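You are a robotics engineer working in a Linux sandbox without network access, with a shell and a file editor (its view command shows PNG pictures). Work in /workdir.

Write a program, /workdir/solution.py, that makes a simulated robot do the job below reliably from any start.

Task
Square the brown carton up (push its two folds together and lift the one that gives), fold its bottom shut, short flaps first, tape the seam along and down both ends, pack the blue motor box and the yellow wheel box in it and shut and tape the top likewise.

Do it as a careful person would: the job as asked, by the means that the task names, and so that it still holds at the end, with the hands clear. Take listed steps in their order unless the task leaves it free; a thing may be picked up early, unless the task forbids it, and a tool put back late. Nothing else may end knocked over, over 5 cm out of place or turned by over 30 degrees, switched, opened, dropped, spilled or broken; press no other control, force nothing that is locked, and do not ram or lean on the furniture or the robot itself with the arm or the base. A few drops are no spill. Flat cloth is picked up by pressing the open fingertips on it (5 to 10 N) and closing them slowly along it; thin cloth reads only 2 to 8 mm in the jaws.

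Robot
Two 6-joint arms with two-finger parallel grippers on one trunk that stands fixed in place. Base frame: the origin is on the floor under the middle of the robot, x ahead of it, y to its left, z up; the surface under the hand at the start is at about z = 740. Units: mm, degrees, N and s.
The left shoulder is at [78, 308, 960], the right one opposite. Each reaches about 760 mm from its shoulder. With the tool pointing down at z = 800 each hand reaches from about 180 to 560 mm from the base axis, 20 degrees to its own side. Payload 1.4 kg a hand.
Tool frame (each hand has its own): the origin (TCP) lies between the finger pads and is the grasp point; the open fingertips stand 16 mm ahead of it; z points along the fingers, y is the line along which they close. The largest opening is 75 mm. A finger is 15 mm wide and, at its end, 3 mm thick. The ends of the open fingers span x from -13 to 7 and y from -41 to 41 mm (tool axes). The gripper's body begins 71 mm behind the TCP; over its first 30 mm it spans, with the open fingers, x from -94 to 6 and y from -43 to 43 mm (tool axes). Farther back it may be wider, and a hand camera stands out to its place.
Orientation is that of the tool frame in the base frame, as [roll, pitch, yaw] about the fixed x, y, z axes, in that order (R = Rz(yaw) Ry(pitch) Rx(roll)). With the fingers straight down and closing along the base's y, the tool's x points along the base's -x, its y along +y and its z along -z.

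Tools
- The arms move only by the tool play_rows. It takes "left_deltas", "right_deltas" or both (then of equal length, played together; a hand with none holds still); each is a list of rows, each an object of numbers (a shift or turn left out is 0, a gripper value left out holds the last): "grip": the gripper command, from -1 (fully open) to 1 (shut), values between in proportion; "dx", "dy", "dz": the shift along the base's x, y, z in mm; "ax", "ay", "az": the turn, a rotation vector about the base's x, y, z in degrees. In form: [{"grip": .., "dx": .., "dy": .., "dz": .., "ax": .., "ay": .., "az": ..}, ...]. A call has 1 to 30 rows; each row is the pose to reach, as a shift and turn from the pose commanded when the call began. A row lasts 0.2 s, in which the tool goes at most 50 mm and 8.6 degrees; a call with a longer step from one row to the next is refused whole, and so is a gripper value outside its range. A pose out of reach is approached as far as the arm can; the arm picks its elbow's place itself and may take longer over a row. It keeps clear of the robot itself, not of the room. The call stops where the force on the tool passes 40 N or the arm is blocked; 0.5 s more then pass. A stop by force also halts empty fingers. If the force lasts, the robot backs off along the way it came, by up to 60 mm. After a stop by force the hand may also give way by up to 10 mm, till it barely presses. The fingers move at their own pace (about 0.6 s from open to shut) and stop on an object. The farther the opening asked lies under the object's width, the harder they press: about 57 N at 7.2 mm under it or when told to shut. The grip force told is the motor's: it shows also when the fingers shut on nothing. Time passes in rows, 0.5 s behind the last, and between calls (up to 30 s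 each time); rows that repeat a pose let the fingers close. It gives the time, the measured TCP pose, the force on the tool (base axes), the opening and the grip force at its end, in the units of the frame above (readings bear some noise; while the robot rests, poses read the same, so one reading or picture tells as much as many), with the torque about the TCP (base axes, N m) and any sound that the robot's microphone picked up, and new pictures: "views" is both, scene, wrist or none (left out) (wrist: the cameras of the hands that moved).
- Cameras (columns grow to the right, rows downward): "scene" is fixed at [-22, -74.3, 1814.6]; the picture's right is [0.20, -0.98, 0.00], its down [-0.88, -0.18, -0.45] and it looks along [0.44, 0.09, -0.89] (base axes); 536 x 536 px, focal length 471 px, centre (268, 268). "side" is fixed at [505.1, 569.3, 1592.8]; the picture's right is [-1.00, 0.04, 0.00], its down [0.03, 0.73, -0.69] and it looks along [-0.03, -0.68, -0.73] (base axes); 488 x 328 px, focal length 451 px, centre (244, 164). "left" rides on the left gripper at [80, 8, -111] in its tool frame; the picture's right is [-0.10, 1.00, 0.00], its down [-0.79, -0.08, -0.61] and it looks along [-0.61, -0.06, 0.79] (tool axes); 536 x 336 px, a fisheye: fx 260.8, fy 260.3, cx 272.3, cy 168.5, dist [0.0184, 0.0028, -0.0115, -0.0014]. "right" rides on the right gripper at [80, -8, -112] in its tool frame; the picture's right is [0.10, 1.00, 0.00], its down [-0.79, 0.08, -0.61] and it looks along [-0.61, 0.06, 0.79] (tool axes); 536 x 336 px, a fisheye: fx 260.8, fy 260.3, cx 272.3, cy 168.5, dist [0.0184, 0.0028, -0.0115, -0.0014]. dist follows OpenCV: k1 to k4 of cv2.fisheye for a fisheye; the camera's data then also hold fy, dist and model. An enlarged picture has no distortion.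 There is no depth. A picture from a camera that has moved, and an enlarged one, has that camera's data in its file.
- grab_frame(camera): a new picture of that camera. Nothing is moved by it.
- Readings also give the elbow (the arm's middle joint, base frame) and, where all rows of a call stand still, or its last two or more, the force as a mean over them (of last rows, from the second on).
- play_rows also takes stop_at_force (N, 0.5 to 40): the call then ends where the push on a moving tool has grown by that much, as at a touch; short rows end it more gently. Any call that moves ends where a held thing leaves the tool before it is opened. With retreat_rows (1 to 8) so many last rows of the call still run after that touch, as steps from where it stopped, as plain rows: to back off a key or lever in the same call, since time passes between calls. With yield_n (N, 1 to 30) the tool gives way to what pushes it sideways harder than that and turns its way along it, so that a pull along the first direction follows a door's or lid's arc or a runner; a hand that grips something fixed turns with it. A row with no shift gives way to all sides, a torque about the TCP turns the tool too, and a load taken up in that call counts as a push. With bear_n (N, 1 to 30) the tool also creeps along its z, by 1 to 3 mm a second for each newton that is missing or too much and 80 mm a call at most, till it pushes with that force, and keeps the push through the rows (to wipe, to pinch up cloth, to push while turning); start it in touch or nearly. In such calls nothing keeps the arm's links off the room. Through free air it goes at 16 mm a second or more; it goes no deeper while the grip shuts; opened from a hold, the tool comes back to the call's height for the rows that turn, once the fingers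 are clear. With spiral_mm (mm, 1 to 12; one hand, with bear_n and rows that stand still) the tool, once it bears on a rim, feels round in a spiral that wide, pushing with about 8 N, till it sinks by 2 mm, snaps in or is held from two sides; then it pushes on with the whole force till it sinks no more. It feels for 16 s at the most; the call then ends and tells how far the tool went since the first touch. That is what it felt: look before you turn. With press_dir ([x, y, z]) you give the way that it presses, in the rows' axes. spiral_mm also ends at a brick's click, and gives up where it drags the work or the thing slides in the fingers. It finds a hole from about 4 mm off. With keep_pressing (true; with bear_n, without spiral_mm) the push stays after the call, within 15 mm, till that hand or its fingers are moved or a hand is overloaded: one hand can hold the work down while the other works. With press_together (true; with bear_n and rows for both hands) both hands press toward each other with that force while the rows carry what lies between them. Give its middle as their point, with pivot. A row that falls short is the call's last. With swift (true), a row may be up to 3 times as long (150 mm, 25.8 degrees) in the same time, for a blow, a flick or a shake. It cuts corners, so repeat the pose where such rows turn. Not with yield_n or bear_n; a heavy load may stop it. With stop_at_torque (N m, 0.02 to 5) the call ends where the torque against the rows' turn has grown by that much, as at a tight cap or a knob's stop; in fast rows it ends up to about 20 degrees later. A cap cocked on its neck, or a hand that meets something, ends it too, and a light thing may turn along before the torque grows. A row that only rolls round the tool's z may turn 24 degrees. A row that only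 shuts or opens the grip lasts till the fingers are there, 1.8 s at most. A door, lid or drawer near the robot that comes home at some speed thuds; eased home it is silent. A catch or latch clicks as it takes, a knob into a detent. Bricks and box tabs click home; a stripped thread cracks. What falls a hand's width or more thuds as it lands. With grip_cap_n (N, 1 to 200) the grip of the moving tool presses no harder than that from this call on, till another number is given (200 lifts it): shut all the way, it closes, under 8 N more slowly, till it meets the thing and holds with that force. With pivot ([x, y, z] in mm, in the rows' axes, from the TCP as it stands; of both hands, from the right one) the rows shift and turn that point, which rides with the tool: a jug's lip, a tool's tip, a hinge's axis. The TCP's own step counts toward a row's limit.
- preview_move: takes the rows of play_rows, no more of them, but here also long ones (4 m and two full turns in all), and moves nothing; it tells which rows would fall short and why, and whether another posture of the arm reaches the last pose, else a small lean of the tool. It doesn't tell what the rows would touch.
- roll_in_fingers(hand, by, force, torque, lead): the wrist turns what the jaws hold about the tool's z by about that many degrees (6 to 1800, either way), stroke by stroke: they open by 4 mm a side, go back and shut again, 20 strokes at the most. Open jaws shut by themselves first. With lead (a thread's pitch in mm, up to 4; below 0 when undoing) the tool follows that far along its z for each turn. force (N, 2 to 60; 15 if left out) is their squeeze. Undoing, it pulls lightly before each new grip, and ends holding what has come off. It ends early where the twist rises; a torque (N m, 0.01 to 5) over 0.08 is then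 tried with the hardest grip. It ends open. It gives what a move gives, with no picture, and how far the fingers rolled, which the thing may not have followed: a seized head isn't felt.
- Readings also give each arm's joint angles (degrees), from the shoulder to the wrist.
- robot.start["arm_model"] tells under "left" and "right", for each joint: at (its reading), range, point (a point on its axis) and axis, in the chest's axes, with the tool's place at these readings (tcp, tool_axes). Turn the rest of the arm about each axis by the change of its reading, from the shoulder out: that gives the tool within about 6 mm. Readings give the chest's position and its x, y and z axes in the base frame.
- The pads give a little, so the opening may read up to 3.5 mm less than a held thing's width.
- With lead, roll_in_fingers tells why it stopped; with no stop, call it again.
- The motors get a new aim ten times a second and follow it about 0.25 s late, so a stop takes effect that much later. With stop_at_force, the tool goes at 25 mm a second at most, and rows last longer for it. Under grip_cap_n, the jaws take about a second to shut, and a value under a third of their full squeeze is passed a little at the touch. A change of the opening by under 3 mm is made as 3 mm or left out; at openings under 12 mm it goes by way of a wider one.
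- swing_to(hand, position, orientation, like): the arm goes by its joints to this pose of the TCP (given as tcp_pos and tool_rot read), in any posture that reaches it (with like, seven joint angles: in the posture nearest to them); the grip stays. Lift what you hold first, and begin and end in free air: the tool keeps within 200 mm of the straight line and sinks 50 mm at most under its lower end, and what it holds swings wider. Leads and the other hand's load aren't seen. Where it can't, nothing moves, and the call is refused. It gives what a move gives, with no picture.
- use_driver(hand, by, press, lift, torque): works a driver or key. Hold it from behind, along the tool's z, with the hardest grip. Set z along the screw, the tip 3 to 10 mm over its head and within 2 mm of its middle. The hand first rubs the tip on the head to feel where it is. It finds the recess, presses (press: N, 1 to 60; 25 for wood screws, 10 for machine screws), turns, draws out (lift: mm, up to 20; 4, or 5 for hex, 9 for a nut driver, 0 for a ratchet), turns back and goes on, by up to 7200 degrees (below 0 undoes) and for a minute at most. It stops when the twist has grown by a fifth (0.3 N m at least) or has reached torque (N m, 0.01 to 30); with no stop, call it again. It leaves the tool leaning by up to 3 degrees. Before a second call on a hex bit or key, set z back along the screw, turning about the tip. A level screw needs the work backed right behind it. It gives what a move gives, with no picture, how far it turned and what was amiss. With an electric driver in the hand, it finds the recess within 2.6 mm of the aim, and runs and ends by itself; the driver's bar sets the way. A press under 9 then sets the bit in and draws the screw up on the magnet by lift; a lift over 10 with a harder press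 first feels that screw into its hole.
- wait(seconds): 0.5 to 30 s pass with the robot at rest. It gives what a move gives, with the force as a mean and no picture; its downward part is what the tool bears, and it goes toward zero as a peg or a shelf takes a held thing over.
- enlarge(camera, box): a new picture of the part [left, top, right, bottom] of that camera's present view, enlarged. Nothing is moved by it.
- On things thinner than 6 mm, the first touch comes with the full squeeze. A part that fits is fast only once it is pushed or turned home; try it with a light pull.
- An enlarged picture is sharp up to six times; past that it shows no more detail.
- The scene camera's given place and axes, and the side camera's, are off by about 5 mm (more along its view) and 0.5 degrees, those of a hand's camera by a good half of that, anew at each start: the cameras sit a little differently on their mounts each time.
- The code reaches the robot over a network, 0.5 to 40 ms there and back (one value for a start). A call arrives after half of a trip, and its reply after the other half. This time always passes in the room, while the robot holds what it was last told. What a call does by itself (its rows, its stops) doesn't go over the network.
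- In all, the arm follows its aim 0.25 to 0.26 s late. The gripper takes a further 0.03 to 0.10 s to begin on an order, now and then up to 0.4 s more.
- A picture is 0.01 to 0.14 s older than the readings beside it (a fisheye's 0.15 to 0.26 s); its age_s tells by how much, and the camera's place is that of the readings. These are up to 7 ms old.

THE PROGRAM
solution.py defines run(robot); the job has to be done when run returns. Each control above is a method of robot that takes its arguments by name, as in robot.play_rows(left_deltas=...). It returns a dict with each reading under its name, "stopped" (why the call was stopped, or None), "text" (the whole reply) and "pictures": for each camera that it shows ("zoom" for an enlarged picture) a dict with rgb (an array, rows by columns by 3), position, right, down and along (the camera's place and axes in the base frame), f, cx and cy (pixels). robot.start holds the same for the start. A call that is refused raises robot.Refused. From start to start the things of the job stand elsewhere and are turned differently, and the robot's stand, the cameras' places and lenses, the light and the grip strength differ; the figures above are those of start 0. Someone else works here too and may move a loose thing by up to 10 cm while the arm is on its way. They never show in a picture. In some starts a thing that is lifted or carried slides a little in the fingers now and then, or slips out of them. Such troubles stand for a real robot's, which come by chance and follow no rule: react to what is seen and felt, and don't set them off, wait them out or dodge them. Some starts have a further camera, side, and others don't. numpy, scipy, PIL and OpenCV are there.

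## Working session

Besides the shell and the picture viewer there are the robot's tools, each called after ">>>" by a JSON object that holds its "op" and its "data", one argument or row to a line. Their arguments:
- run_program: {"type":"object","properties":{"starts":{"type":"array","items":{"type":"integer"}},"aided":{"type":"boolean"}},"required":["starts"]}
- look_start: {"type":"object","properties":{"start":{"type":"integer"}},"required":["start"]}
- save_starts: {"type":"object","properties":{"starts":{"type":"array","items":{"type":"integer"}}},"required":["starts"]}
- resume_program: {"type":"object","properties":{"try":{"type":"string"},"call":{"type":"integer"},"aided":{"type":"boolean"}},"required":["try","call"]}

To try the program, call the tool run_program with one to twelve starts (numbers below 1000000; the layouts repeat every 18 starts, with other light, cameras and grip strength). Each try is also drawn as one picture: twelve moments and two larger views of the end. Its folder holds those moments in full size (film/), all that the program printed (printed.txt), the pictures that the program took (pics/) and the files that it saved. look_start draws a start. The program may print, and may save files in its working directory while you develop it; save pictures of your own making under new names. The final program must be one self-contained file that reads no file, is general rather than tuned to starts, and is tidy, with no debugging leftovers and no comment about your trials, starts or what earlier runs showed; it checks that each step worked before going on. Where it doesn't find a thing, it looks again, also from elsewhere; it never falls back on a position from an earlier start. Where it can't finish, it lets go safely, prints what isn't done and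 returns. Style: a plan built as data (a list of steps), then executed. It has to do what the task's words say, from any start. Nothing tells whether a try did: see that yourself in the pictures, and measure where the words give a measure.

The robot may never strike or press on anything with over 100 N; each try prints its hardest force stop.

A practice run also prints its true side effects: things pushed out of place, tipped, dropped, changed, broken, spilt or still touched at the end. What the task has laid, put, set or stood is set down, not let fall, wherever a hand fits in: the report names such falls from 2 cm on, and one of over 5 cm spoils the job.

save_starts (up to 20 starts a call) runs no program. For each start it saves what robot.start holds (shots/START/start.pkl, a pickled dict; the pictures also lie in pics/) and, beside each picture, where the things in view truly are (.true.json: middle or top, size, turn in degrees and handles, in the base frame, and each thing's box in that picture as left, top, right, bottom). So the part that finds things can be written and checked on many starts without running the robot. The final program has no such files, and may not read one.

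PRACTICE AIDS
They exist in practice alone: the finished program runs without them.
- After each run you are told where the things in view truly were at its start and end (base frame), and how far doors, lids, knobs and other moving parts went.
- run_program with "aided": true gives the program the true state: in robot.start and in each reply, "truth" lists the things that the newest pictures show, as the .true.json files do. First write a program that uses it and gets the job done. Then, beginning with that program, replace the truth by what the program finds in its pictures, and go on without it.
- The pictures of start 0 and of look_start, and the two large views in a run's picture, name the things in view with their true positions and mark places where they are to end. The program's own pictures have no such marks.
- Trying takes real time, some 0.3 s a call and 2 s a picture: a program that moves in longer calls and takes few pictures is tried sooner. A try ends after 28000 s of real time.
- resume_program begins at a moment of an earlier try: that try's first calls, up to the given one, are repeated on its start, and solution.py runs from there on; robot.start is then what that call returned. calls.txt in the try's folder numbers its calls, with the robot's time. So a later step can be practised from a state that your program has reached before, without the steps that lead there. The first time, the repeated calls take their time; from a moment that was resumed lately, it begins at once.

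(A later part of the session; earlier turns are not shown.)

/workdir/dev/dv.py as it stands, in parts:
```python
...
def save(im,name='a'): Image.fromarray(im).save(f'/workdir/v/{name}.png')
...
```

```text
truly, at the end (base frame, mm): brown carton middle [466.0, -88.0, 792.0], turned -55.0 degrees; blue motor box middle [430.0, -100.0, 770.0], turned 129.0 degrees; brown carton inside top [395.0, -138.0, 748.0], turned -55.0 degrees; yellow wheel box middle [375.0, -136.0, 766.0], turned -53.0 degrees; brown carton back top flap middle [363.0, -168.0, 843.0], turned to 90.2 degrees (shut 90.0, open 0.0); brown carton right top flap middle [442.0, -206.0, 838.0], turned to 91.2 degrees (shut 90.0, open 0.0); brown carton left wall middle [326.0, -42.0, 792.0], turned to 87.9 degrees (shut 90.0, open 0.0); brown carton left top flap middle [353.0, -76.0, 839.0], turned to 90.0 degrees (shut 90.0, open 0.0); brown carton back wall middle [328.0, -194.0, 792.0], turned to 92.1 degrees (shut 90.0, open 0.0); brown carton front top flap middle [431.0, -113.0, 843.0], turned to 90.3 degrees (shut 90.0, open 0.0); brown carton right wall middle [468.0, -240.0, 792.0], turned to 87.9 degrees (shut 90.0, open 0.0); red tape gun middle [401.0, -363.0, 769.0], turned 26.0 degrees
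truly, parts that move: brown carton left bottom flap turns from 90 (shut) to 0 (open) degrees: 0 at the start, 0 to 155.7 on the way, 89.7 at the end; brown carton front bottom flap turns from 90 (shut) to 0 (open) degrees: 0 at the start, -0.9 to 90.4 on the way, 90 at the end; brown carton left wall turns from 90 (shut) to 0 (open) degrees: 2 at the start, 2 to 135 on the way, 87.9 at the end; brown carton right top flap turns from 90 (shut) to 0 (open) degrees: -0 at the start, -0.3 to 150.4 on the way, 91.2 at the end; brown carton right wall turns from 90 (shut) to 0 (open) degrees: 2 at the start, 2 to 135 on the way, 87.9 at the end; brown carton back top flap turns from 90 (shut) to 0 (open) degrees: 0 at the start, -1.5 to 90.3 on the way, 90.2 at the end; brown carton back wall turns from 90 (shut) to 0 (open) degrees: 178 at the start, 45 to 178 on the way, 92.1 at the end; brown carton right bottom flap turns from 90 (shut) to 0 (open) degrees: -0 at the start, -0.1 to 153.2 on the way, 89.8 at the end
The carton is packed, shut and taped.

start 133: the program ran to its end; ended at 1238 s after 553 calls; force stops 0; side effects: none; picture: runs/087_start133/film.png
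truly, at the start (base frame, mm): blue motor box middle [584.0, 368.0, 764.0], turned -155.0 degrees; brown carton inside top [456.0, 68.0, 828.0], turned -86.0 degrees; yellow wheel box middle [373.0, 344.0, 760.0], turned -115.0 degrees; red tape gun middle [499.0, -362.0, 769.0], turned 10.0 degrees; brown carton right bottom flap middle [425.0, -140.0, 745.0], turned to -0.0 degrees (shut 90.0, open 0.0); brown carton back bottom flap middle [418.0, -105.0, 752.0], turned to 0.0 degrees (shut 90.0, open 0.0); brown carton back wall middle [512.0, -98.0, 752.0], turned to 178.0 degrees (shut 90.0, open 0.0)
truly, at the end (base frame, mm): brown carton middle [536.0, 15.0, 792.0], turned -42.0 degrees; blue motor box middle [508.0, 0.0, 770.0], turned 141.0 degrees; brown carton inside top [478.0, -49.0, 748.0], turned -42.0 degrees; yellow wheel box middle [465.0, -50.0, 766.0], turned 137.0 degrees; red tape gun middle [499.0, -367.0, 769.0], turned 10.0 degrees; brown carton back wall middle [425.0, -118.0, 792.0], turned to 92.3 degrees (shut 90.0, open 0.0); brown carton left wall middle [390.0, 30.0, 792.0], turned to 87.7 degrees (shut 90.0, open 0.0); brown carton left top flap middle [423.0, 2.0, 839.0], turned to 90.0 degrees (shut 90.0, open 0.0); brown carton back top flap middle [454.0, -86.0, 843.0], turned to 90.2 degrees (shut 90.0, open 0.0); brown carton right top flap middle [538.0, -105.0, 839.0], turned to 90.2 degrees (shut 90.0, open 0.0); brown carton front top flap middle [507.0, -17.0, 843.0], turned to 90.3 degrees (shut 90.0, open 0.0); brown carton left bottom flap middle [423.0, 2.0, 745.0], turned to 89.7 degrees (shut 90.0, open 0.0); brown carton back bottom flap middle [454.0, -86.0, 742.0], turned to 90.0 degrees (shut 90.0, open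 0.0)
truly, parts that move: brown carton right bottom flap turns from 90 (shut) to 0 (open) degrees: -0 at the start, -0.1 to 149.6 on the way, 89.8 at the end; brown carton back bottom flap turns from 90 (shut) to 0 (open) degrees: 0 at the start, -1.5 to 90.3 on the way, 90 at the end; brown carton back wall turns from 90 (shut) to 0 (open) degrees: 178 at the start, 45 to 178 on the way, 92.3 at the end; brown carton left bottom flap turns from 90 (shut) to 0 (open) degrees: 0 at the start, 0 to 155.2 on the way, 89.7 at the end; brown carton front bottom flap turns from 90 (shut) to 0 (open) degrees: 0 at the start, -0.5 to 90.4 on the way, 90 at the end; brown carton left wall turns from 90 (shut) to 0 (open) degrees: 2 at the start, 2 to 135 on the way, 87.7 at the end; brown carton left top flap turns from 90 (shut) to 0 (open) degrees: 0 at the start, -0.3 to 112.9 on the way, 90 at the end; brown carton front top flap turns from 90 (shut) to 0 (open) degrees: 0 at the start, 0 to 90.3 on the way, 90.3 at the end
The carton is packed, shut and taped.

start 127: the program ran to its end; ended at 1227 s after 535 calls; force stops 0; side effects: none; picture: runs/087_start127/film.png
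truly, at the start (base frame, mm): brown carton middle [507.0, -263.0, 742.0], turned -132.0 degrees; blue motor box middle [625.0, -92.0, 764.0], turned -8.0 degrees; brown carton inside top [474.0, -233.0, 828.0], turned -132.0 degrees; yellow wheel box middle [694.0, 45.0, 760.0], turned 60.0 degrees; brown carton back bottom flap middle [324.0, -326.0, 752.0], turned to 0.0 degrees (shut 90.0, open 0.0); brown carton right bottom flap middle [303.0, -355.0, 745.0], turned to -0.0 degrees (shut 90.0, open 0.0); brown carton back wall middle [393.0, -389.0, 752.0], turned to 178.0 degrees (shut 90.0, open 0.0); brown carton back top flap middle [463.0, -452.0, 752.0], turned to 0.0 degrees (shut 90.0, open 0.0); brown carton front bottom flap middle [438.0, -200.0, 742.0], turned to 0.0 degrees (shut 90.0, open 0.0); brown carton left bottom flap middle [464.0, -177.0, 749.0], turned to 0.0 degrees (shut 90.0, open 0.0); brown carton left wall middle [531.0, -237.0, 749.0], turned to 2.0 degrees (shut 90.0, open 0.0); brown carton front top flap middle [577.0, -326.0, 742.0], turned to 0.0 degrees (shut 90.0, open 0.0); brown carton left top flap middle [597.0, -297.0, 749.0], turned to 0.0 degrees (shut 90.0, open 0.0); leaflet middle [668.0, -462.0, 873.0], turned -135.0 degrees; red tape gun middle [302.0, -644.0, 769.0], turned -45.0 degrees
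truly, at the end (base frame, mm): brown carton middle [567.0, -82.0, 792.0], turned -47.0 degrees; blue motor box middle [538.0, -99.0, 770.0], turned 129.0 degrees; brown carton inside top [504.0, -141.0, 748.0], turned -47.0 degrees; yellow wheel box middle [487.0, -142.0, 766.0], turned 133.0 degrees; brown carton back wall middle [441.0, -201.0, 792.0], turned to 89.9 degrees (shut 90.0, open 0.0); brown carton back top flap middle [472.0, -171.0, 843.0], turned to 90.2 degrees (shut 90.0, open 0.0); red tape gun middle [298.0, -648.0, 769.0], turned -45.0 degrees; brown carton right top flap middle [558.0, -198.0, 838.0], turned to 92.0 degrees (shut 90.0, open 0.0); brown carton left top flap middle [450.0, -84.0, 839.0], turned to 90.0 degrees (shut 90.0, open 0.0); brown carton back bottom flap middle [472.0, -171.0, 742.0], turned to 90.0 degrees (shut 90.0, open 0.0); brown carton left wall middle [420.0, -53.0, 792.0], turned to 90.1 degrees (shut 90.0, open 0.0); brown carton front top flap middle [536.0, -111.0, 843.0], turned to 90.2 degrees (shut 90.0, open 0.0); leaflet middle [668.0, -462.0, 873.0], turned -135.0 degrees
truly, parts that move: brown carton back bottom flap turns from 90 (shut) to 0 (open) degrees: 0 at the start, 0 to 90.3 on the way, 90 at the end; brown carton right bottom flap turns from 90 (shut) to 0 (open) degrees: -0 at the start, -0 to 151.1 on the way, 89.8 at the end; brown carton back wall turns from 90 (shut) to 0 (open) degrees: 178 at the start, 45 to 178 on the way, 89.9 at the end; brown carton back top flap turns from 90 (shut) to 0 (open) degrees: 0 at the start, -0.9 to 90.5 on the way, 90.2 at the end; brown carton front bottom flap turns from 90 (shut) to 0 (open) degrees: 0 at the start, -0.1 to 90.3 on the way,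 90 at the end; brown carton left bottom flap turns from 90 (shut) to 0 (open) degrees: 0 at the start, 0 to 139.9 on the way, 89.7 at the end; brown carton left wall turns from 90 (shut) to 0 (open) degrees: 2 at the start, 2 to 135 on the way, 90.1 at the end; brown carton front top flap turns from 90 (shut) to 0 (open) degrees: 0 at the start, -0.6 to 90.3 on the way, 90.2 at the end
The carton is packed, shut and taped.
```

```bash
cd /workdir; ls runs/087_start137/film runs/087_start137/pics | tr '\n' ' '; echo; ls runs/087_start138/pics | tr '\n' ' ' | sed 's/[0-9]*_[a-z]*.json //g'; echo; sed -n 1,3p runs/087_start137/calls.txt; cat runs/087_start137/pics/0*_scene.json | head -c 600
```

```text
runs/087_start137/film: 00_0s.png 01_29s.png 02_72s.png 03_105s.png 04_184s.png 05_279s.png 06_348s.png 07_462s.png 08_501s.png 09_557s.png 10_601s.png 11_612s.png  runs/087_start137/pics: 000_left.json 000_left.png 000_right.json 000_right.png 000_scene.json 000_scene.png 000_side.json 000_side.png 003_scene.json 003_scene.png 004_left.json 004_left.png 005_right.json 005_right.png 008_scene.json 008_scene.png 009_zoom.json 009_zoom.png 013_left.json 013_left.png 017_left.json 017_left.png 021_left.json 021_left.png 025_left.json 025_left.png 029_left.json 029_left.png 033_left.json 033_left.png 037_left.json 037_left.png 041_left.json 041_left.png 045_left.json 045_left.png 051_right.json 051_right.png 055_right.json 055_right.png 059_right.json 059_right.png 063_right.json 063_right.png 067_right.json 067_right.png 071_right.json 071_right.png 075_right.json 075_right.png 079_right.json 079_right.png 083_right.json 083_right.png 089_scene.json 089_scene.png 090_left.json 090_left.png 091_right.json 091_right.png 095_right.json 095_right.png 101_right.json 101_right.png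 114_right.json 114_right.png 119_right.json 119_right.png 132_right.json 132_right.png 136_scene.json 136_scene.png 137_left.json 137_left.png 138_right.json 138_right.png 142_scene.json 142_scene.png 143_left.json 143_left.png 144_right.json 144_right.png 161_scene.json 161_scene.png 162_left.json 162_left.png 163_right.json 163_right.png 166_scene.json 166_scene.png 167_left.json 167_left.png 168_right.json 168_right.png 183_scene.json 183_scene.png 184_left.json 184_left.png 185_right.json 185_right.png 188_scene.json 188_scene.png 189_left.json 189_left.png 190_right.json 190_right.png 205_scene.json 205_scene.png 206_left.json 206_left.png 207_right.json 207_right.png 212_scene.json 212_scene.png 213_left.json 213_left.png 214_right.json 214_right.png 230_scene.json 230_scene.png 231_left.json 231_left.png 232_right.json 232_right.png 236_scene.json 236_scene.png 237_left.json 237_left.png 238_right.json 238_right.png 254_scene.json 254_scene.png 255_left.json 255_left.png 256_right.json 256_right.png 258_scene.json 258_scene.png 259_left.json 259_left.png 260_right.json 260_right.png 265_scene.json 265_scene.png 266_left.json 266_left.png 267_right.json 267_right.png 300_scene.json 300_scene.png 301_left.json 301_left.png 302_right.json 302_right.png 309_scene.json 309_scene.png 310_left.json 310_left.png 311_right.json 311_right.png 318_scene.json 318_scene.png 319_left.json 319_left.png 320_right.json 320_right.png 326_scene.json 326_scene.png 327_left.json 327_left.png 328_right.json 328_right.png 335_scene.json 335_scene.png 336_left.json 336_left.png 337_right.json 337_right.png 343_scene.json 343_scene.png 344_left.json 344_left.png 345_right.json 345_right.png 350_scene.json 350_scene.png 351_left.json 351_left.png 352_right.json 352_right.png 357_scene.json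 357_scene.png 358_left.json 358_left.png 359_right.json 359_right.png 
000_left.png 000_right.png 000_scene.png 000_side.png 003_scene.png 004_left.png 005_right.png 008_scene.png 009_zoom.png 013_left.png 017_left.png 021_left.png 025_left.png 029_left.png 033_left.png 037_left.png 041_left.png 045_left.png 051_right.png 055_right.png 059_right.png 063_right.png 067_right.png 071_right.png 074_right.png 078_right.png 082_right.png 088_scene.png 089_left.png 090_right.png 094_right.png 100_right.png 112_right.png 117_right.png 130_right.png 134_scene.png 135_left.png 136_right.png 143_scene.png 144_left.png 145_right.png 164_scene.png 165_left.png 166_right.png 170_scene.png 171_left.png 172_right.png 186_scene.png 187_left.png 188_right.png 190_scene.png 191_left.png 192_right.png 196_scene.png 197_left.png 198_right.png 212_scene.png 213_left.png 214_right.png 219_scene.png 220_left.png 221_right.png 244_scene.png 245_left.png 246_right.png 248_scene.png 249_left.png 250_right.png 255_scene.png 256_left.png 257_right.png 277_scene.png 278_left.png 279_right.png 281_scene.png 282_left.png 283_right.png 288_scene.png 289_left.png 290_right.png 303_scene.png 304_left.png 305_right.png 310_scene.png 311_left.png 312_right.png 346_scene.png 347_left.png 348_right.png 354_scene.png 355_left.png 356_right.png 367_scene.png 368_left.png 369_right.png 376_scene.png 377_left.png 378_right.png 384_scene.png 385_left.png 386_right.png 402_scene.png 403_left.png 404_right.png 408_scene.png 409_left.png 410_right.png 414_scene.png 415_left.png 416_right.png 420_scene.png 421_left.png 422_right.png 427_scene.png 428_left.png 429_right.png 432_scene.png 433_left.png 434_right.png 438_scene.png 439_left.png 440_right.png 443_scene.png 444_left.png 445_right.png 449_scene.png 450_left.png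 451_right.png 458_scene.png 459_left.png 460_right.png 467_scene.png 468_left.png 469_right.png 476_scene.png 477_left.png 478_right.png 484_scene.png 485_left.png 486_right.png 491_scene.png 492_left.png 493_right.png 496_scene.png 497_left.png 498_right.png 502_scene.png 503_left.png 504_right.png 507_scene.png 508_left.png 509_right.png 513_scene.png 514_left.png 515_right.png 518_scene.png 519_left.png 520_right.png 524_scene.png 525_left.png 526_right.png 529_scene.png 530_left.png 531_right.png 535_scene.png 536_left.png 537_right.png 540_scene.png 541_left.png 542_right.png 546_scene.png 547_left.png 548_right.png 551_scene.png 552_left.png 553_right.png 557_scene.png 558_left.png 559_right.png 562_scene.png 563_left.png 564_right.png 568_scene.png 569_left.png 570_right.png 577_scene.png 578_left.png 579_right.png 585_scene.png 586_left.png 587_right.png 597_scene.png 598_left.png 599_right.png 605_scene.png 606_left.png 607_right.png 616_scene.png 617_left.png 618_right.png 624_scene.png 625_left.png 626_right.png 634_scene.png 635_left.png 636_right.png 640_scene.png 641_left.png 642_right.png 645_scene.png 646_left.png 647_right.png 656_scene.png 657_left.png 658_right.png 664_scene.png 665_left.png 666_right.png 673_scene.png 674_left.png 675_right.png 678_scene.png 679_left.png 680_right.png 683_scene.png 684_left.png 685_right.png 690_scene.png 691_left.png 692_right.png 696_right.png 707_right.png 711_right.png 753_scene.png 754_left.png 755_right.png 761_scene.png 762_left.png 763_right.png 769_scene.png 770_left.png 771_right.png 778_scene.png 779_left.png 780_right.png 786_scene.png 787_left.png 788_right.png 795_scene.png 796_left.png 797_right.png 803_scene.png 804_left.png 805_right.png 
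1 3.8 s play_rows
2 4.8 s wait
3 4.8 s grab_frame
{"position": [192.0, 58.9, 1829.1], "right": [-0.3058, -0.9521, 0.0], "down": [-0.9424, 0.3027, -0.1423], "along": [0.1355, -0.0435, -0.9898], "f": 464.9, "cx": 268.0, "cy": 268.0, "age_s": 0.047}{"position": [192.0, 58.9, 1829.1], "right": [-0.3058, -0.9521, 0.0], "down": [-0.9424, 0.3027, -0.1423], "along": [0.1355, -0.0435, -0.9898], "f": 464.9, "cx": 268.0, "cy": 268.0, "age_s": 0.031}{"position": [192.0, 58.9, 1829.1], "right": [-0.3058, -0.9521, 0.0], "down": [-0.9424, 0.3027, -0.1423], "along": [0.1355, -0.0435, -0.9898], "f": 464.9, "cx": 268.0, "cy": 268.0, "age_s": 0.023}{"position":
```

View /workdir/runs/087_start137/film.png

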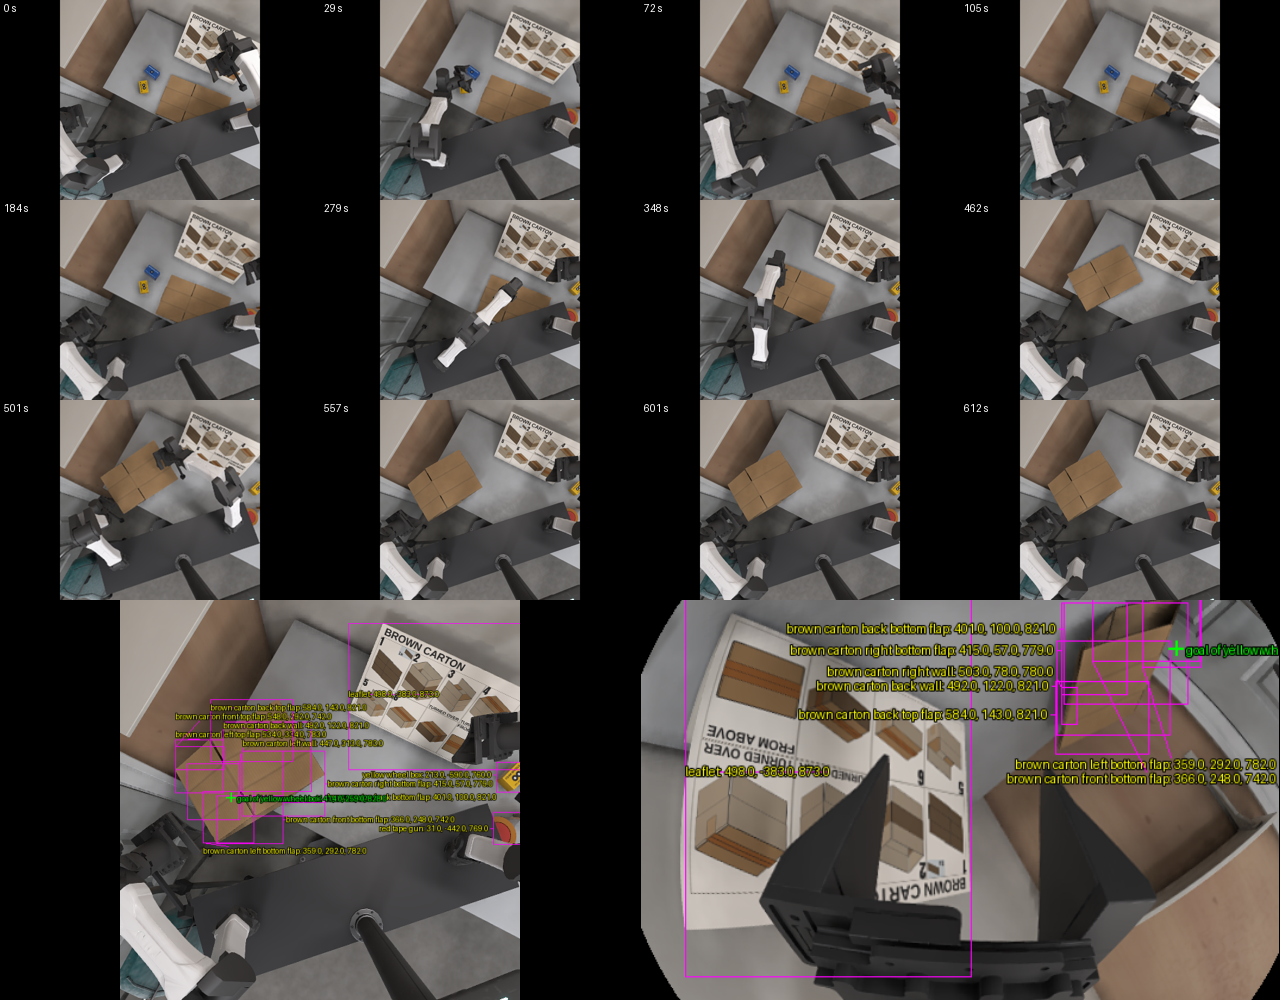

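View /workdir/runs/087_start138/film.png

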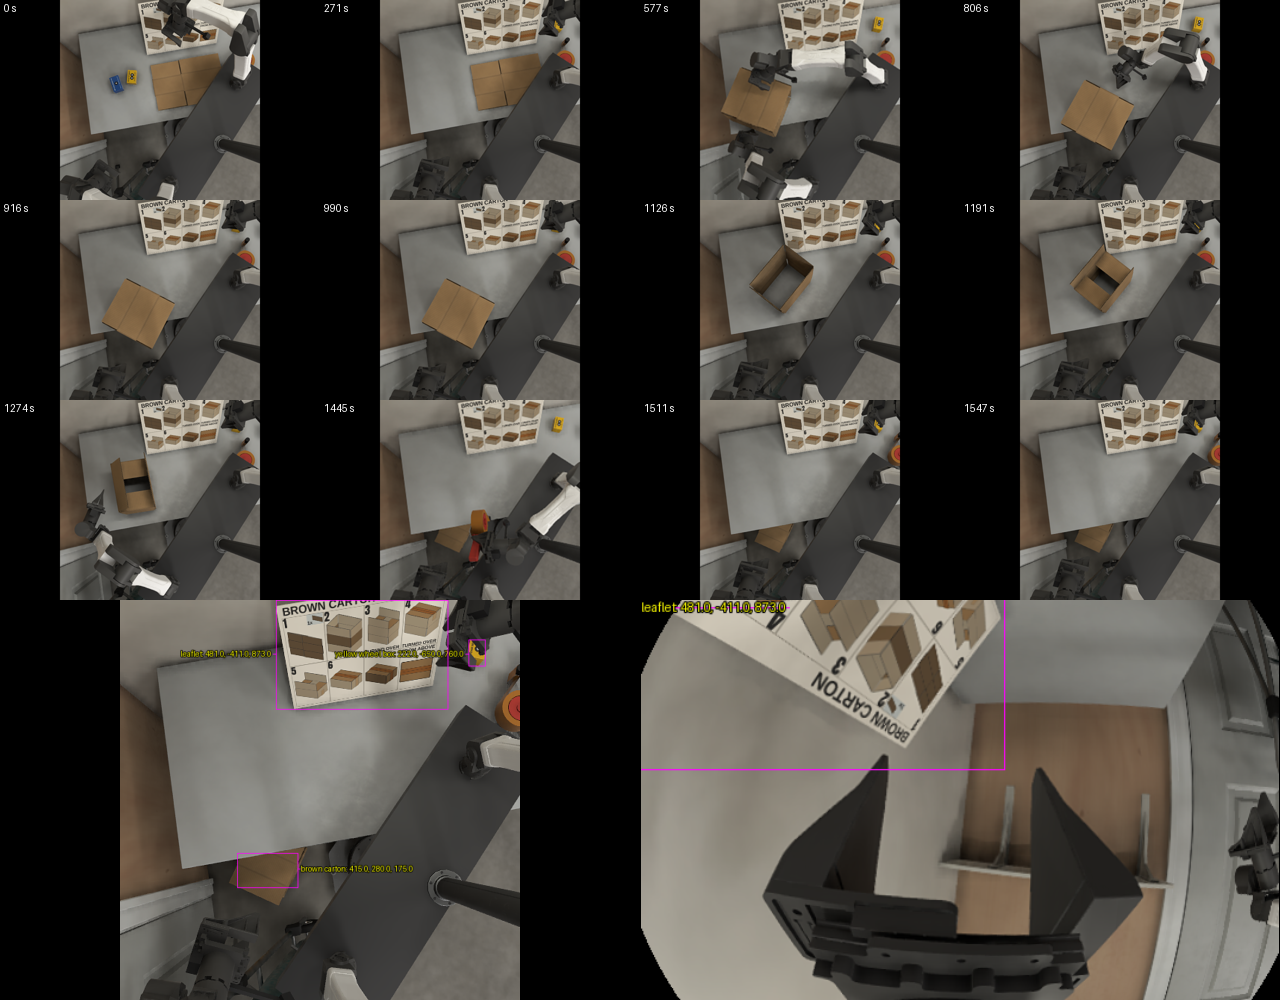

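```bash
cd /workdir; sed -n 143,214p src/60_strokes.py; sed -n 1,87p src/65_places.py; sed -n 1,82p src/50_things.py
```

```text
                return strokes
    poses = skirting(room, bench, flat, flat._replace(centre=goal.centre))
    singles = [(stroke.cost + 0.002 * dot(spot, spot), hand, spot) for hand, found in options(poses).items()
               for stroke, spot in found]
    if not singles:
        raise Trouble('the flat carton is out of reach')
    _, hand, spot = min(singles, key=lambda single: single[0])
    return {hand: press_stroke(room, hand, poses, spot, 8)}


def anvil_stroke(room, flat, force=22):
    """The shut left fingers stand on the table and stop the left fold."""
    R = axes(mix(-UP, -flat.along, 35), -flat.across)
    moves = [(25, 60, 0, 0), (16, 22, 0, 0), (14, 4, 0, 0), (14, 3, 0, 10), (14, 3, 0.4 * force, 12),
             *3 * [(14, 3, 0.75 * force, 13)], (14, 3, 2, 8), (35, 12, 0, 0), (100, 70, 0, 0)]
    return aim('left', [Station(flat.at(HALF_LONG + gap, 0, rise), R, -push * flat.along - down * UP)
                        for gap, rise, push, down in moves], room, vec(2, 0, 14), lean=(0, 45, 20), drift=0, rounds=6)


PAD_EDGE = vec(2, -WIDEST / 2, 16)
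# Angle of the short walls, how far the finger is inside the arc of the fold, force along the arc.
RAISING = [(32, 0, 4), (48, 0, 3), (64, 3, 2.5), (78, 8, 2), (90, 15, 2), (102, 22, 2), (113, 28, 1.5), (124, 30, 1.5),
           (134, 30, 2)]


def raise_stroke(room, sleeve, force=22):
    """The edge of the right hand's outer pad pushes the right fold, lifts it and carries it over. If the fold
    is off the table already, the stroke takes it up where it is."""
    R = axes(mix(-UP, sleeve.along, 22), -sleeve.across)
    fold = sleeve.corner(-1, 1)
    moves = [(35, 60, 0, 0), (30, 20, 0, 0), (27, 5, 0, 0), (25, -8, 0, 0)]
    if sleeve.angle < 5:
        fold = fold * FLAT + TABLE * UP
        moves = [(25, 60, 0, 0), (14, 20, 0, 0), (14, 3, 0, 0), (14, 0, 0, 5), (14, 11, 0, 0), (0, 16, force / 2, 0),
                 (0, 23, force, 0), (-1, 42, force, force / 14), (-8, 76, force, force / 6)]
    stations = [Station(fold - gap * sleeve.along + rise * UP, R, push * sleeve.along - down * UP, WIDEST)
                for gap, rise, push, down in moves]
    stations += [Station(sleeve._replace(angle=angle).corner(-1, 1) - inside * UP, R, push * sleeve.along, WIDEST)
                 for angle, inside, push in RAISING if angle >= sleeve.angle]
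    stations += [Station(sleeve._replace(angle=angle).corner(-1, 1) + rise * UP - gap * sleeve.along, R, width=WIDEST)
                 for angle, gap, rise in ((110, 5, -20), (92, 15, 0), (90, 30, 40))]
    return aim('right', stations, room, PAD_EDGE, lean=(0, 30, 12), drift=1, rounds=6)


def push_stroke(room, hand, poses, wall, offset):
    """Shut finger tips push the standing carton through its poses. The wall is given by the angle from the
    carton's long axis to the way of the push, and the offset counts to the right of the wall's middle."""
    def station(pose, gap=0, rise=0):
        inward, half = heading(pose.yaw + wall), HALF_WIDE if wall % 180 else HALF_LONG
        at = pose.centre + offset * np.cross(inward, UP) - (half + CARD + 3 + gap) * inward \
            + UP * (TABLE + pose.push_height + rise)
        return Station(at, leaning(hand, at, inward + 0.7 * outward(hand, at) - UP), 0.5 * inward, 0, pose.solids())

    moves = [(poses[0], 45, 30), (poses[0], 20), *((pose,) for pose in poses), (poses[-1], 20), (poses[-1], 45, 30)]
    return aim(hand, [station(*move) for move in moves], room, lean=(50, 50, 110))


def couple_strokes(room, carton, goal):
    """Two hands push on opposite walls, off their middles, and so turn the carton."""
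    way, poses = np.sign(goal.yaw - carton.yaw), between(carton, goal)
    return min(({hand: push_stroke(room, hand, poses, wall + 90 * side, way * offset) for hand, side in SIDE.items()}
                for wall, offset in ((90, 60), (90 - 90 * way, 92)) if (wall + 90) % 360 in carton.faces), key=total)


def shoved(carton, goal):
    """The wall on which a push brings the carton nearest to a goal, and the carton after that push."""
    gain, wall = max((dot(goal.centre - carton.centre, heading(carton.yaw + wall)), wall) for wall in carton.faces)
    return wall, carton._replace(centre=carton.centre + gain * heading(carton.yaw + wall))


def shove_strokes(room, carton, goal):
    """One hand pushes on the middle of a wall, which shifts the carton towards its goal."""
# ------------------------------------------------------------------------------------------- places
# Where the work is done, chosen so that both arms reach it and have room.

def radius(hand, at):
    return size((at - MOUNT[hand]) * FLAT)


def outline(solids):
    """Points all over the floor plan of some blocks."""
    spread = np.array([(x / 6, y / 4, 0) for x in range(-6, 7) for y in range(-4, 5)
                       if abs(x) == 6 or abs(y) == 4 or x % 3 == y % 2 == 0])
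    return np.vstack([centre + (spread * half) @ R.T for centre, R, half in solids])


def elbow_room(sleeve):
    """The patch of table that squaring the carton up takes."""
    return block(sleeve.at(-HALF_WIDE), sleeve.yaw, 2 * (HALF_LONG + HALF_WIDE + 65), sleeve.BREADTH + 40, 300)


def work_patches(work, upright):
    """The patches of table that turning the carton and holding it by its ends take."""
    return [block(work + UP * TABLE, yaw, 440, 185, 300) for yaw in (0, 45, 90, 135)] \
        + [block(upright.at(), upright.yaw, 480, 230, 300)]


def in_the_way(thing, solids, gap=0):
    return distance(outline(thing.bulk()), solids).min() < gap


def cramped(room, bench, spots):
    """A cost for standing the carton too near the table's edge, the leaflet or the robot."""
    return 0.06 * over(135, bench.inset(spots)) + 0.3 * over(170, distance(spots + TABLE * UP, bench.board.bulk())) \
        + 0.1 * over(210, distance(spots + 900 * UP, room))


def work_place(room, bench):
    """The centre at which the carton is to stand, its yaw for taping, and the hold on the gun."""
    spots = lattice(vec(450, -70, 0), 150, 12)
    rough = cramped(room, bench, spots) + 0.004 * over(radius('left', spots), 510) + 0.01 * over(radius('right', spots), 465)
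    options = []
    for k in np.flatnonzero(rough < rough.min() + 50):
        for skew, hold in itertools.product((-4, 0, 4, 8), HOLDS):
            yaw = bearing(MOUNT['left'] - spots[k]) + skew
            cost = rough[k] + hold.cost + 0.3 * (skew - 4) ** 2 + 3 * tape_stroke(room, Carton(spots[k], yaw, 'top'), hold).cost
            options.append((cost, k, yaw, hold))

    def whole_cost(option):
        cost, k, yaw, hold = option
        bottom, top = (Carton(spots[k], yaw, end) for end in RIM)
        steady = [stroke for carton in (bottom, top)
                  for stroke in steady_strokes(room, carton, hold, tape_stroke(room, carton, hold))]
        return cost + 3 * tape_stroke(room, bottom, hold).cost + sum(stroke.cost for stroke in steady) \
            + total({hand: long_stroke(room, top, hand) for hand in SIDE}) + hold_stroke(room, top).cost

    _, k, yaw, hold = min(sorted(options)[:40:2], key=whole_cost)
    return spots[k], yaw, hold


def packing_place(room, bench, work, hand):
    """The nearest place to the work place at which a hand reaches into the carton."""
    spots = lattice(work, 200, 8)
    return spots[np.argmin(size(spots - work) + 0.2 * over(radius(hand, spots), 455) + cramped(room, bench, spots))]


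def place_for(plan, room, bench, work, end):
    """Where the carton is to stand, at the work place or near it, so that the hands can play the strokes of a plan."""
    spots = lattice(work, 40, 40)
    costs = 0.5 * size(spots - work) + cramped(room, bench, spots) + [total(plan(room, squarely(at, end))) for at in spots]
    return squarely(spots[costs.argmin()], end)


def opening_place(room, bench, standing, flat, boxes):
    """Where the flat carton is to lie while it is squared up, and lifted to where it is to stand."""
    options, work = [], standing.centre
    for centre in lattice(work + vec(0, 60, 0), 180, 15):
        for skew in (-8, -4, 0, 4):
            sleeve = flat._replace(centre=centre, yaw=square_yaw(centre) + skew)
            left, right = sleeve.corner(1, 0), sleeve.corner(-1, 1)
            cost = 0.1 * skew ** 2 + 0.0004 * size(centre - work) ** 2 + 0.0002 * size(centre - flat.centre) ** 2 \
                + 0.05 * over(60, bench.margin(left)) + 0.05 * over(105, bench.inset(centre)) \
                + 0.01 * over(radius('left', left), 590) + 0.02 * over(330, radius('right', right)) \
                + 0.01 * over(390, centre[0]) + 0.15 * shortfall(distance(outline(sleeve.bulk()), room).min() - 8, 22) \
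                + 0.02 * over(110, distance(right + 40 * UP, room)) \
                + 25 * sum(in_the_way(box, [elbow_room(sleeve)]) for box in boxes)
            options.append((cost, len(options), sleeve))
    return min((cost + anvil_stroke(room, sleeve).cost + raise_stroke(room, sleeve).cost
                + total(stand_strokes(room, sleeve._replace(angle=90), standing)), k, sleeve)
# ------------------------------------------------------------------------------------------- things

HALF_LONG, HALF_WIDE, CARD, FLAP = 120.0, 85.0, 4.0, 86.0     # inside, to the hinges
WALL = 94.0                                                    # between a short wall's two hinges
RIM = {'bottom': TABLE + FLAP + CARD - 1 + WALL, 'top': TABLE + CARD + 1 + WALL}


# A hold on the carton's two end walls: the middle between the hands, the carton's yaw, the tools' spin.
Pinch = namedtuple('Pinch', 'at yaw spin', defaults=(0,))


class Placed:
    """A thing with a centre on the floor plan and a yaw, which is the way of its long axis."""

    @property
    def along(self):
        return heading(self.yaw)

    @property
    def across(self):
        return heading(self.yaw - 90)

    def at(self, along=0.0, across=0.0, height=0.0):
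        return self.centre + along * self.along + across * self.across + (TABLE + height) * UP

    def parts(self):
        """The thing's shape as it is seen, as lists of points with convex outlines."""
        return [corners(solid) for solid in self.bulk()]


class Sleeve(namedtuple('Sleeve', 'centre yaw angle'), Placed):
    """The carton lying on a long wall, whose middle is the centre. Its long axis points to the left;
    the short walls stand at an angle, 2 when it is flat and 90 when it is square."""
    BREADTH = 2 * FLAP + WALL + 2 * CARD
    paint = 'card'
    faces, push_height, end, skew, gaping, winged = (0, 180), 40, None, 0, False, False

    @property
    def pinch(self):
        return Pinch((self.corner(1, 0) + self.corner(-1, 1)) / 2, self.yaw)

    def shapes(self):
        return [self._replace(angle=angle) for angle in (2, 15, 30, 45, 60, 76, 92, 104)] if self.angle > 5 else [self]

    @staticmethod
    def thickness(along):
        """How high the flat carton is at a place on its long axis."""
        return np.interp(along, (-290, -50, 120), (14, 14, 8))

    def corner(self, end, raised):
        """A crease: end is 1 for the left one and -1 for the right one."""
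        return self.at(end * HALF_LONG, 0, CARD) + raised * 2 * HALF_WIDE * mix(-self.along, UP, self.angle)

    def parts(self):
        if self.angle < 5:
            return [corners(block(self.at(-HALF_WIDE, 0, CARD), self.yaw, 2 * (HALF_LONG + HALF_WIDE), self.BREADTH, 8))]
        return [np.array([self.corner(end, raised) + end * CARD * self.along + (2 * raised - 1) * CARD * UP
                          + side * self.BREADTH / 2 * self.across
                          for end in (1, -1) for raised in (0, 1) for side in (1, -1)])]

    def bulk(self):
        lean, height = 2 * HALF_WIDE * cos(self.angle), 2 * HALF_WIDE * sin(self.angle) + 2 * CARD
        return [block(self.at(-lean / 2, 0, height / 2), self.yaw,
                      2 * (HALF_LONG + CARD) + abs(lean), self.BREADTH, height)]

    solids = bulk


class Tumbled(Sleeve):
    """The carton with its bottom shut, lying on a long wall with its open top towards the robot."""
    BREADTH = FLAP + WALL + 2 * CARD

    def shapes(self):
        return [self]


class Carton(namedtuple('Carton', 'centre yaw end short long skew', defaults=(0.0, 0.0, 0.0)), Placed):
    """The squared carton, standing with its bottom or top end up. Its long axis points to the left;
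    short and long are the angles of the upper flaps, and skew is how far the short walls are off square."""
    paint = 'card'
    faces = (0, 90, 180, 270)
```

```bash
cd /workdir; cat > /tmp/g.py <<'E'
import sys,glob
from PIL import Image,ImageDraw
def sheet(items,out,cols=4,w=400):
    ims=[]
    for run,n,box in items:
        f=glob.glob(f'/workdir/runs/{run}/pics/{n:03d}_*.png')[0]; im=Image.open(f).convert('RGB')
        if box and 'scene' in f: im=im.crop(box)
        im=im.resize((w,int(w*im.height/im.width))); ImageDraw.Draw(im).text((4,4),f'{run[-3:]} {n}',fill=(255,255,0)); ims.append(im)
    H=[max(i.height for i in ims[k:k+cols]) for k in range(0,len(ims),cols)]
    S=Image.new('RGB',(w*cols,sum(H)))
    for k,i in enumerate(ims): S.paste(i,(k%cols*w,sum(H[:k//cols])))
    S.save(out)
E
python3 - <<'E'
exec(open('/tmp/g.py').read())
b=(0,80,340,420)
sheet([('087_start138',n,b) for n in (664,673,678,683,690,753,691,692)],'v/a.png')
E
awk '$1>=600 && $1<=720' runs/087_start138/calls.txt | grep -v grab_frame | awk '{printf "%s:%s%s ", $1,$2,substr($4,1,1)}'
```

```text
600:1184.5w 604:1190.1p 605:1191.1w 609:1196.8p 610:1199.5p 611:1203.2p 612:1207.5p 613:1209.3p 614:1212.0p 615:1216.1p 616:1217.2w 620:1221.9p 621:1224.9p 622:1230.8p 623:1234.3p 624:1235.4w 628:1241.8p 629:1252.3w 630:1255.3p 631:1260.0p 632:1263.5p 633:1264.6w 637:1272.5p 638:1273.5w 642:1279.4p 643:1280.5w 647:1287.1p 648:1293.2p 649:1298.2p 650:1299.2w 654:1303.8p 655:1310.3p 656:1311.3w 658:1315.5p 659:1317.7p 660:1318.7p 661:1319.6p 662:1320.3p 663:1321.8p 664:1325.2p 665:1327.1p 666:1328.7p 667:1329.7w 669:1331.1p 670:1337.6p 671:1338.6w 673:1342.3p 674:1345.6p 675:1347.1p 676:1349.1p 677:1351.0p 678:1354.7p 679:1360.0p 680:1366.7p 681:1370.1p 682:1374.0p 683:1376.1p 684:1377.5p 685:1378.4p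 686:1379.3p 687:1380.2p 688:1381.2p 689:1386.1p 690:1388.9p 691:1393.2p 692:1398.2p 693:1404.7p 694:1411.2p 695:1417.2p 696:1421.7p 697:1426.2p 698:1429.1p 699:1432.5p 700:1438.9p 701:1439.8p 702:1441.3p 703:1444.9p 704:1451.6p 705:1456.5p 706:1459.5p 707:1461.0p 708:1462.5p 709:1469.1p 710:1472.6p 711:1473.6w 715:1477.1p 716:1478.7p 717:1480.2p 718:1483.7p 719:1484.8w 
```

View /workdir/v/a.png

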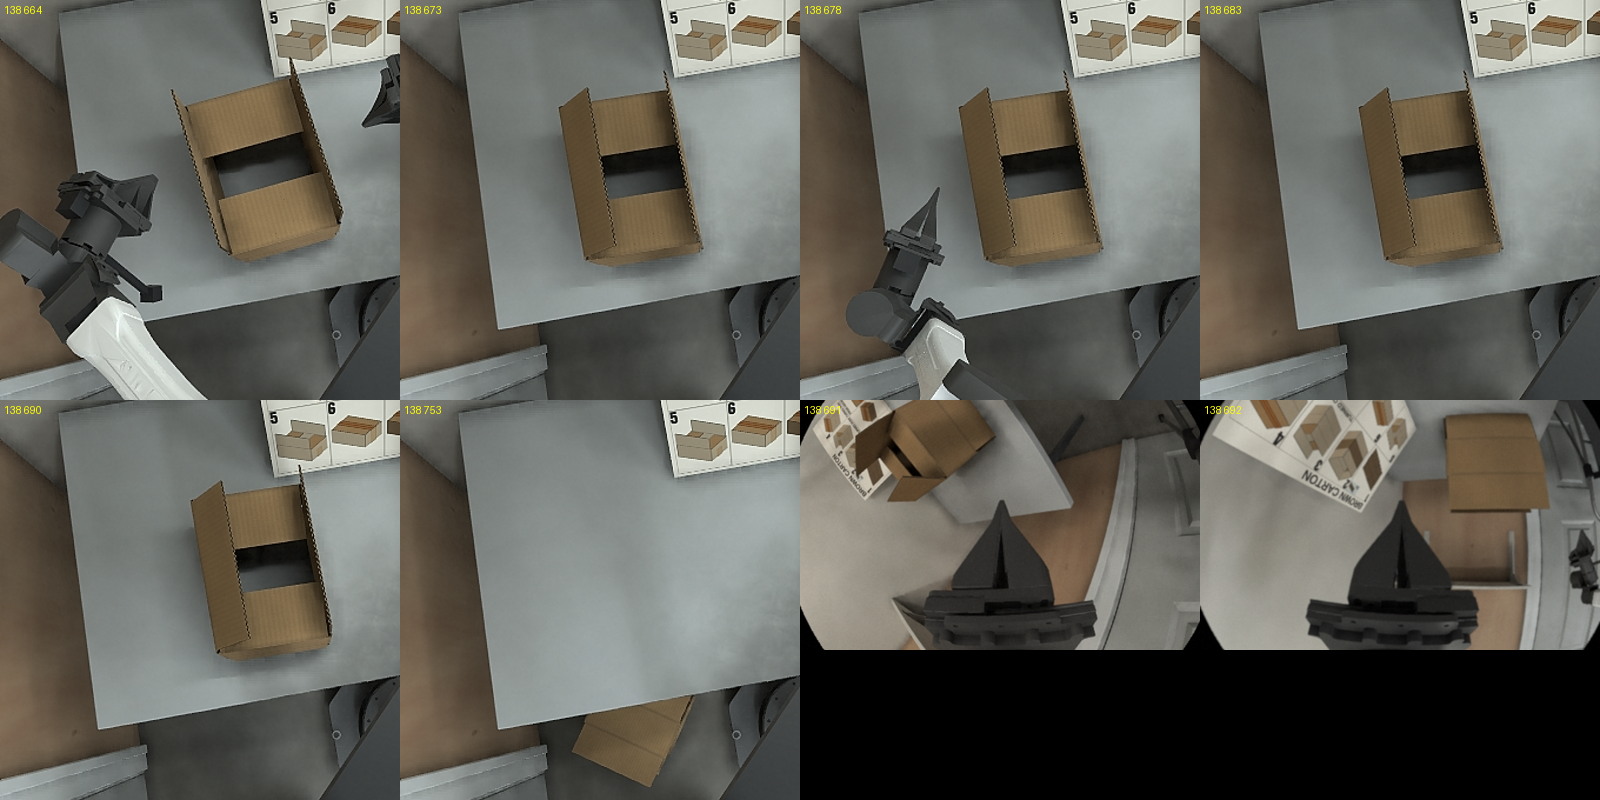

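```bash
cd /workdir; bash dev/mk2.sh "9,loud=(5,6,8)"; tail -3 solution.py; sed -n 335,385p src/60_strokes.py; sed -n 82,163p src/50_things.py
```

```text
                print(traceback.format_exc()[-900:]); shout('CRASH in',k,title,':',repr(e)); s.st('now'); s.peek(force=True); return
        s.keep(last); shout(f'[{s.r.n}] end t={s.hands.read.get("t",0):.0f}')
def run(robot): Dev(robot).steps(9,loud=(5,6,8))
def short_strokes(room, carton):
    """The edge of one pad folds each short flap in, and on past level so that it stays there.
    At the top the boxes lie under the left one, which therefore stops sooner."""
    strokes = {}
    for hand, side in SIDE.items():
        hinge, inward = carton.hinge('short', side)
        stations = []
        for k, (angle, reach, gap, force, tilt) in enumerate(SHORT_FOLD + SHORT_LEAVE):
            if carton.end == 'top' and hand == 'left' and angle > 115:
                angle, force, tilt = 115, 5, 15
            normal = mix(UP, inward, angle + 90)
            at = hinge + reach * mix(UP, inward, angle) - (CARD + gap) * normal - 18 * carton.sideways
            pitch = np.interp(at[2] - carton.rim, (0, 70), (0, 15))
            R = axes(mix(mix(-UP, inward, tilt), carton.sideways, pitch), -carton.sideways)
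            shape = carton._replace(short=angle if k < len(SHORT_FOLD) else max(angle, 85))
            stations.append(Station(at, R, force * normal, 40, shape.solids()))
        strokes[hand] = aim(hand, stations, room, vec(0, 20 * side, 16), lean=(14, 25, 25))
    return strokes


LONG_FOLD = [(0, 70, 55, 0), (0, 64, 20, 0), (0, 64, 0, 0), (8, 65, 0, 4), (20, 67, 0, 4.5), (33, 68, 0, 4.5),
             (46, 66, 0, 4.5), (60, 63, 0, 4.5), (75, 60, 0, 4.5), (91, 55, 0, 6), (91, 55, 0, 15)]
LONG_LEAVE = [(60, 60, 0, 0), (35, 80, 0, 0), (10, 100, 30, 0)]


def long_stroke(room, carton, hand, shift=0):
    """Shut finger tips fold a long flap in, and keep to their own side of the seam."""
    between = block(carton.centre + UP * (carton.rim + 330), carton.yaw, 500, 10, 500)
    hinge, inward = carton.hinge('long', SIDE[hand])
    stations = []
    for k, (angle, reach, gap, force) in enumerate(LONG_FOLD + LONG_LEAVE):
        normal = mix(UP, inward, angle + 90)
        at = hinge + reach * mix(UP, inward, angle) - (CARD + 3 + gap) * normal + shift * carton.along
        shape = carton._replace(short=90, long=angle if k < len(LONG_FOLD) else max(angle, 53))
        stations.append(Station(at, leaning(hand, at, inward + 0.5 * outward(hand, at) - UP), force * normal, 0,
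                                shape.solids() + [between]))
    return aim(hand, stations, room, lean=(35, 35, 110))


def hold_stroke(room, carton):
    """One left finger keeps its short flap down near the hinge, while the other one braces the carton
    against the push of the right hand."""
    hinge, inward = carton.hinge('short', 1)
    at = hinge + 26 * inward + (HALF_WIDE + CARD) * carton.across + UP * CARD
    moves = [(110, 70, 18, 0, 0), (35, 20, 18, 0, 0), (18, 0, 15, 0, 0), (-2, 0, 15, 8, 0)] \
        + [(-2, 0, min(gap, 15), 8, force * cos(angle)) for angle, _, gap, force in LONG_FOLD[1:]]
    return aim('left', [Station(at + UP * rise - inward * back + carton.across * gap, axes(mix(-UP, inward, 45), -UP),
                                -down * UP - brace * carton.across, 50) for rise, back, gap, down, brace in moves],
               room, vec(7, 25, 16), lean=(0, 15, 0), drift=0, rounds=4)



    @property
    def rim(self):
        return RIM[self.end]

    @property
    def push_height(self):
        return self.rim - TABLE - 25

    @property
    def gaping(self):
        """Whether the short flaps stand upright."""
        return self.short < 20

    @property
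    def limp(self):
        """Nothing keeps it square before its bottom is folded."""
        return self.end == 'bottom' and self.short < 50

    @property
    def winged(self):
        """Whether it can be led by a long flap."""
        return self.long < 20 and not self.limp

    @property
    def pinch(self):
        return Pinch(self.centre + UP * (self.rim - (10 if self.end == 'top' else 35)), self.yaw)

    def shapes(self):
        """The shapes that it may have by now."""
        return [self._replace(skew=skew) for skew in range(-42, 19, 6)] if self.limp else [self]

    @property
    def sideways(self):
        return heading(self.yaw + self.skew - 90)

    @property
    def lid(self):
        return self.centre + UP * (self.rim + 2 * CARD)

    def hinge(self, kind, side):
        """Middle of an upper flap's hinge, and the level direction in which the flap folds."""
        if kind == 'short':
            return self.centre + side * HALF_LONG * self.along + self.rim * UP, -side * heading(self.yaw + self.skew)
        return self.centre + side * HALF_WIDE * self.sideways + (self.rim + CARD) * UP, -side * self.across

    def flap(self, kind, side, angle):
        hinge, inward = self.hinge(kind, side)
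        R = axes(mix(UP, inward, angle), mix(UP, inward, angle + 90))
        breadth = 2 * (HALF_WIDE if kind == 'short' else HALF_LONG) - 6
        return Solid(hinge + R @ vec(-CARD / 2, 0, FLAP / 2), R, vec(CARD, breadth, FLAP) / 2)

    def flaps(self):
        return {(kind, side): self.flap(kind, side, getattr(self, kind)) for kind in ('short', 'long') for side in (1, -1)}

    def solids(self):
        walls = []
        for kind, side in self.flaps():
            hinge, inward = self.hinge(kind, side)
            drop = hinge[2] - TABLE
            walls.append(Solid(hinge - inward * CARD / 2 - UP * drop / 2, axes(UP, inward),
                               vec(CARD / 2, (HALF_WIDE if kind == 'short' else HALF_LONG) + CARD, drop / 2)))
        return walls + list(self.flaps().values())

    def body(self):
        return np.array([self.at(end * (HALF_LONG + CARD), 0, height) + side * (HALF_WIDE + CARD) * self.sideways
                         for end in (1, -1) for side in (1, -1) for height in (0, self.rim + CARD - TABLE)])

    def parts(self):
        return [self.body(), *map(corners, self.flaps().values())]

    def shaft(self):
        """The open carton as a well with thick sides."""
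        height = self.rim + CARD + FLAP - TABLE
        return [block(hinge * FLAT - inward * 50 + UP * (TABLE + height / 2), bearing(inward), 100, 400, height)
                for kind in ('short', 'long') for hinge, inward in (self.hinge(kind, side) for side in (1, -1))]

    def bulk(self):
        height = self.rim + 2 * CARD + FLAP * max(cos(self.long), cos(self.short), 0) - TABLE
        return [block(self.centre + UP * (TABLE + height / 2), self.yaw,
                      2 * (HALF_LONG + CARD), 2 * (HALF_WIDE + CARD), height)]
```

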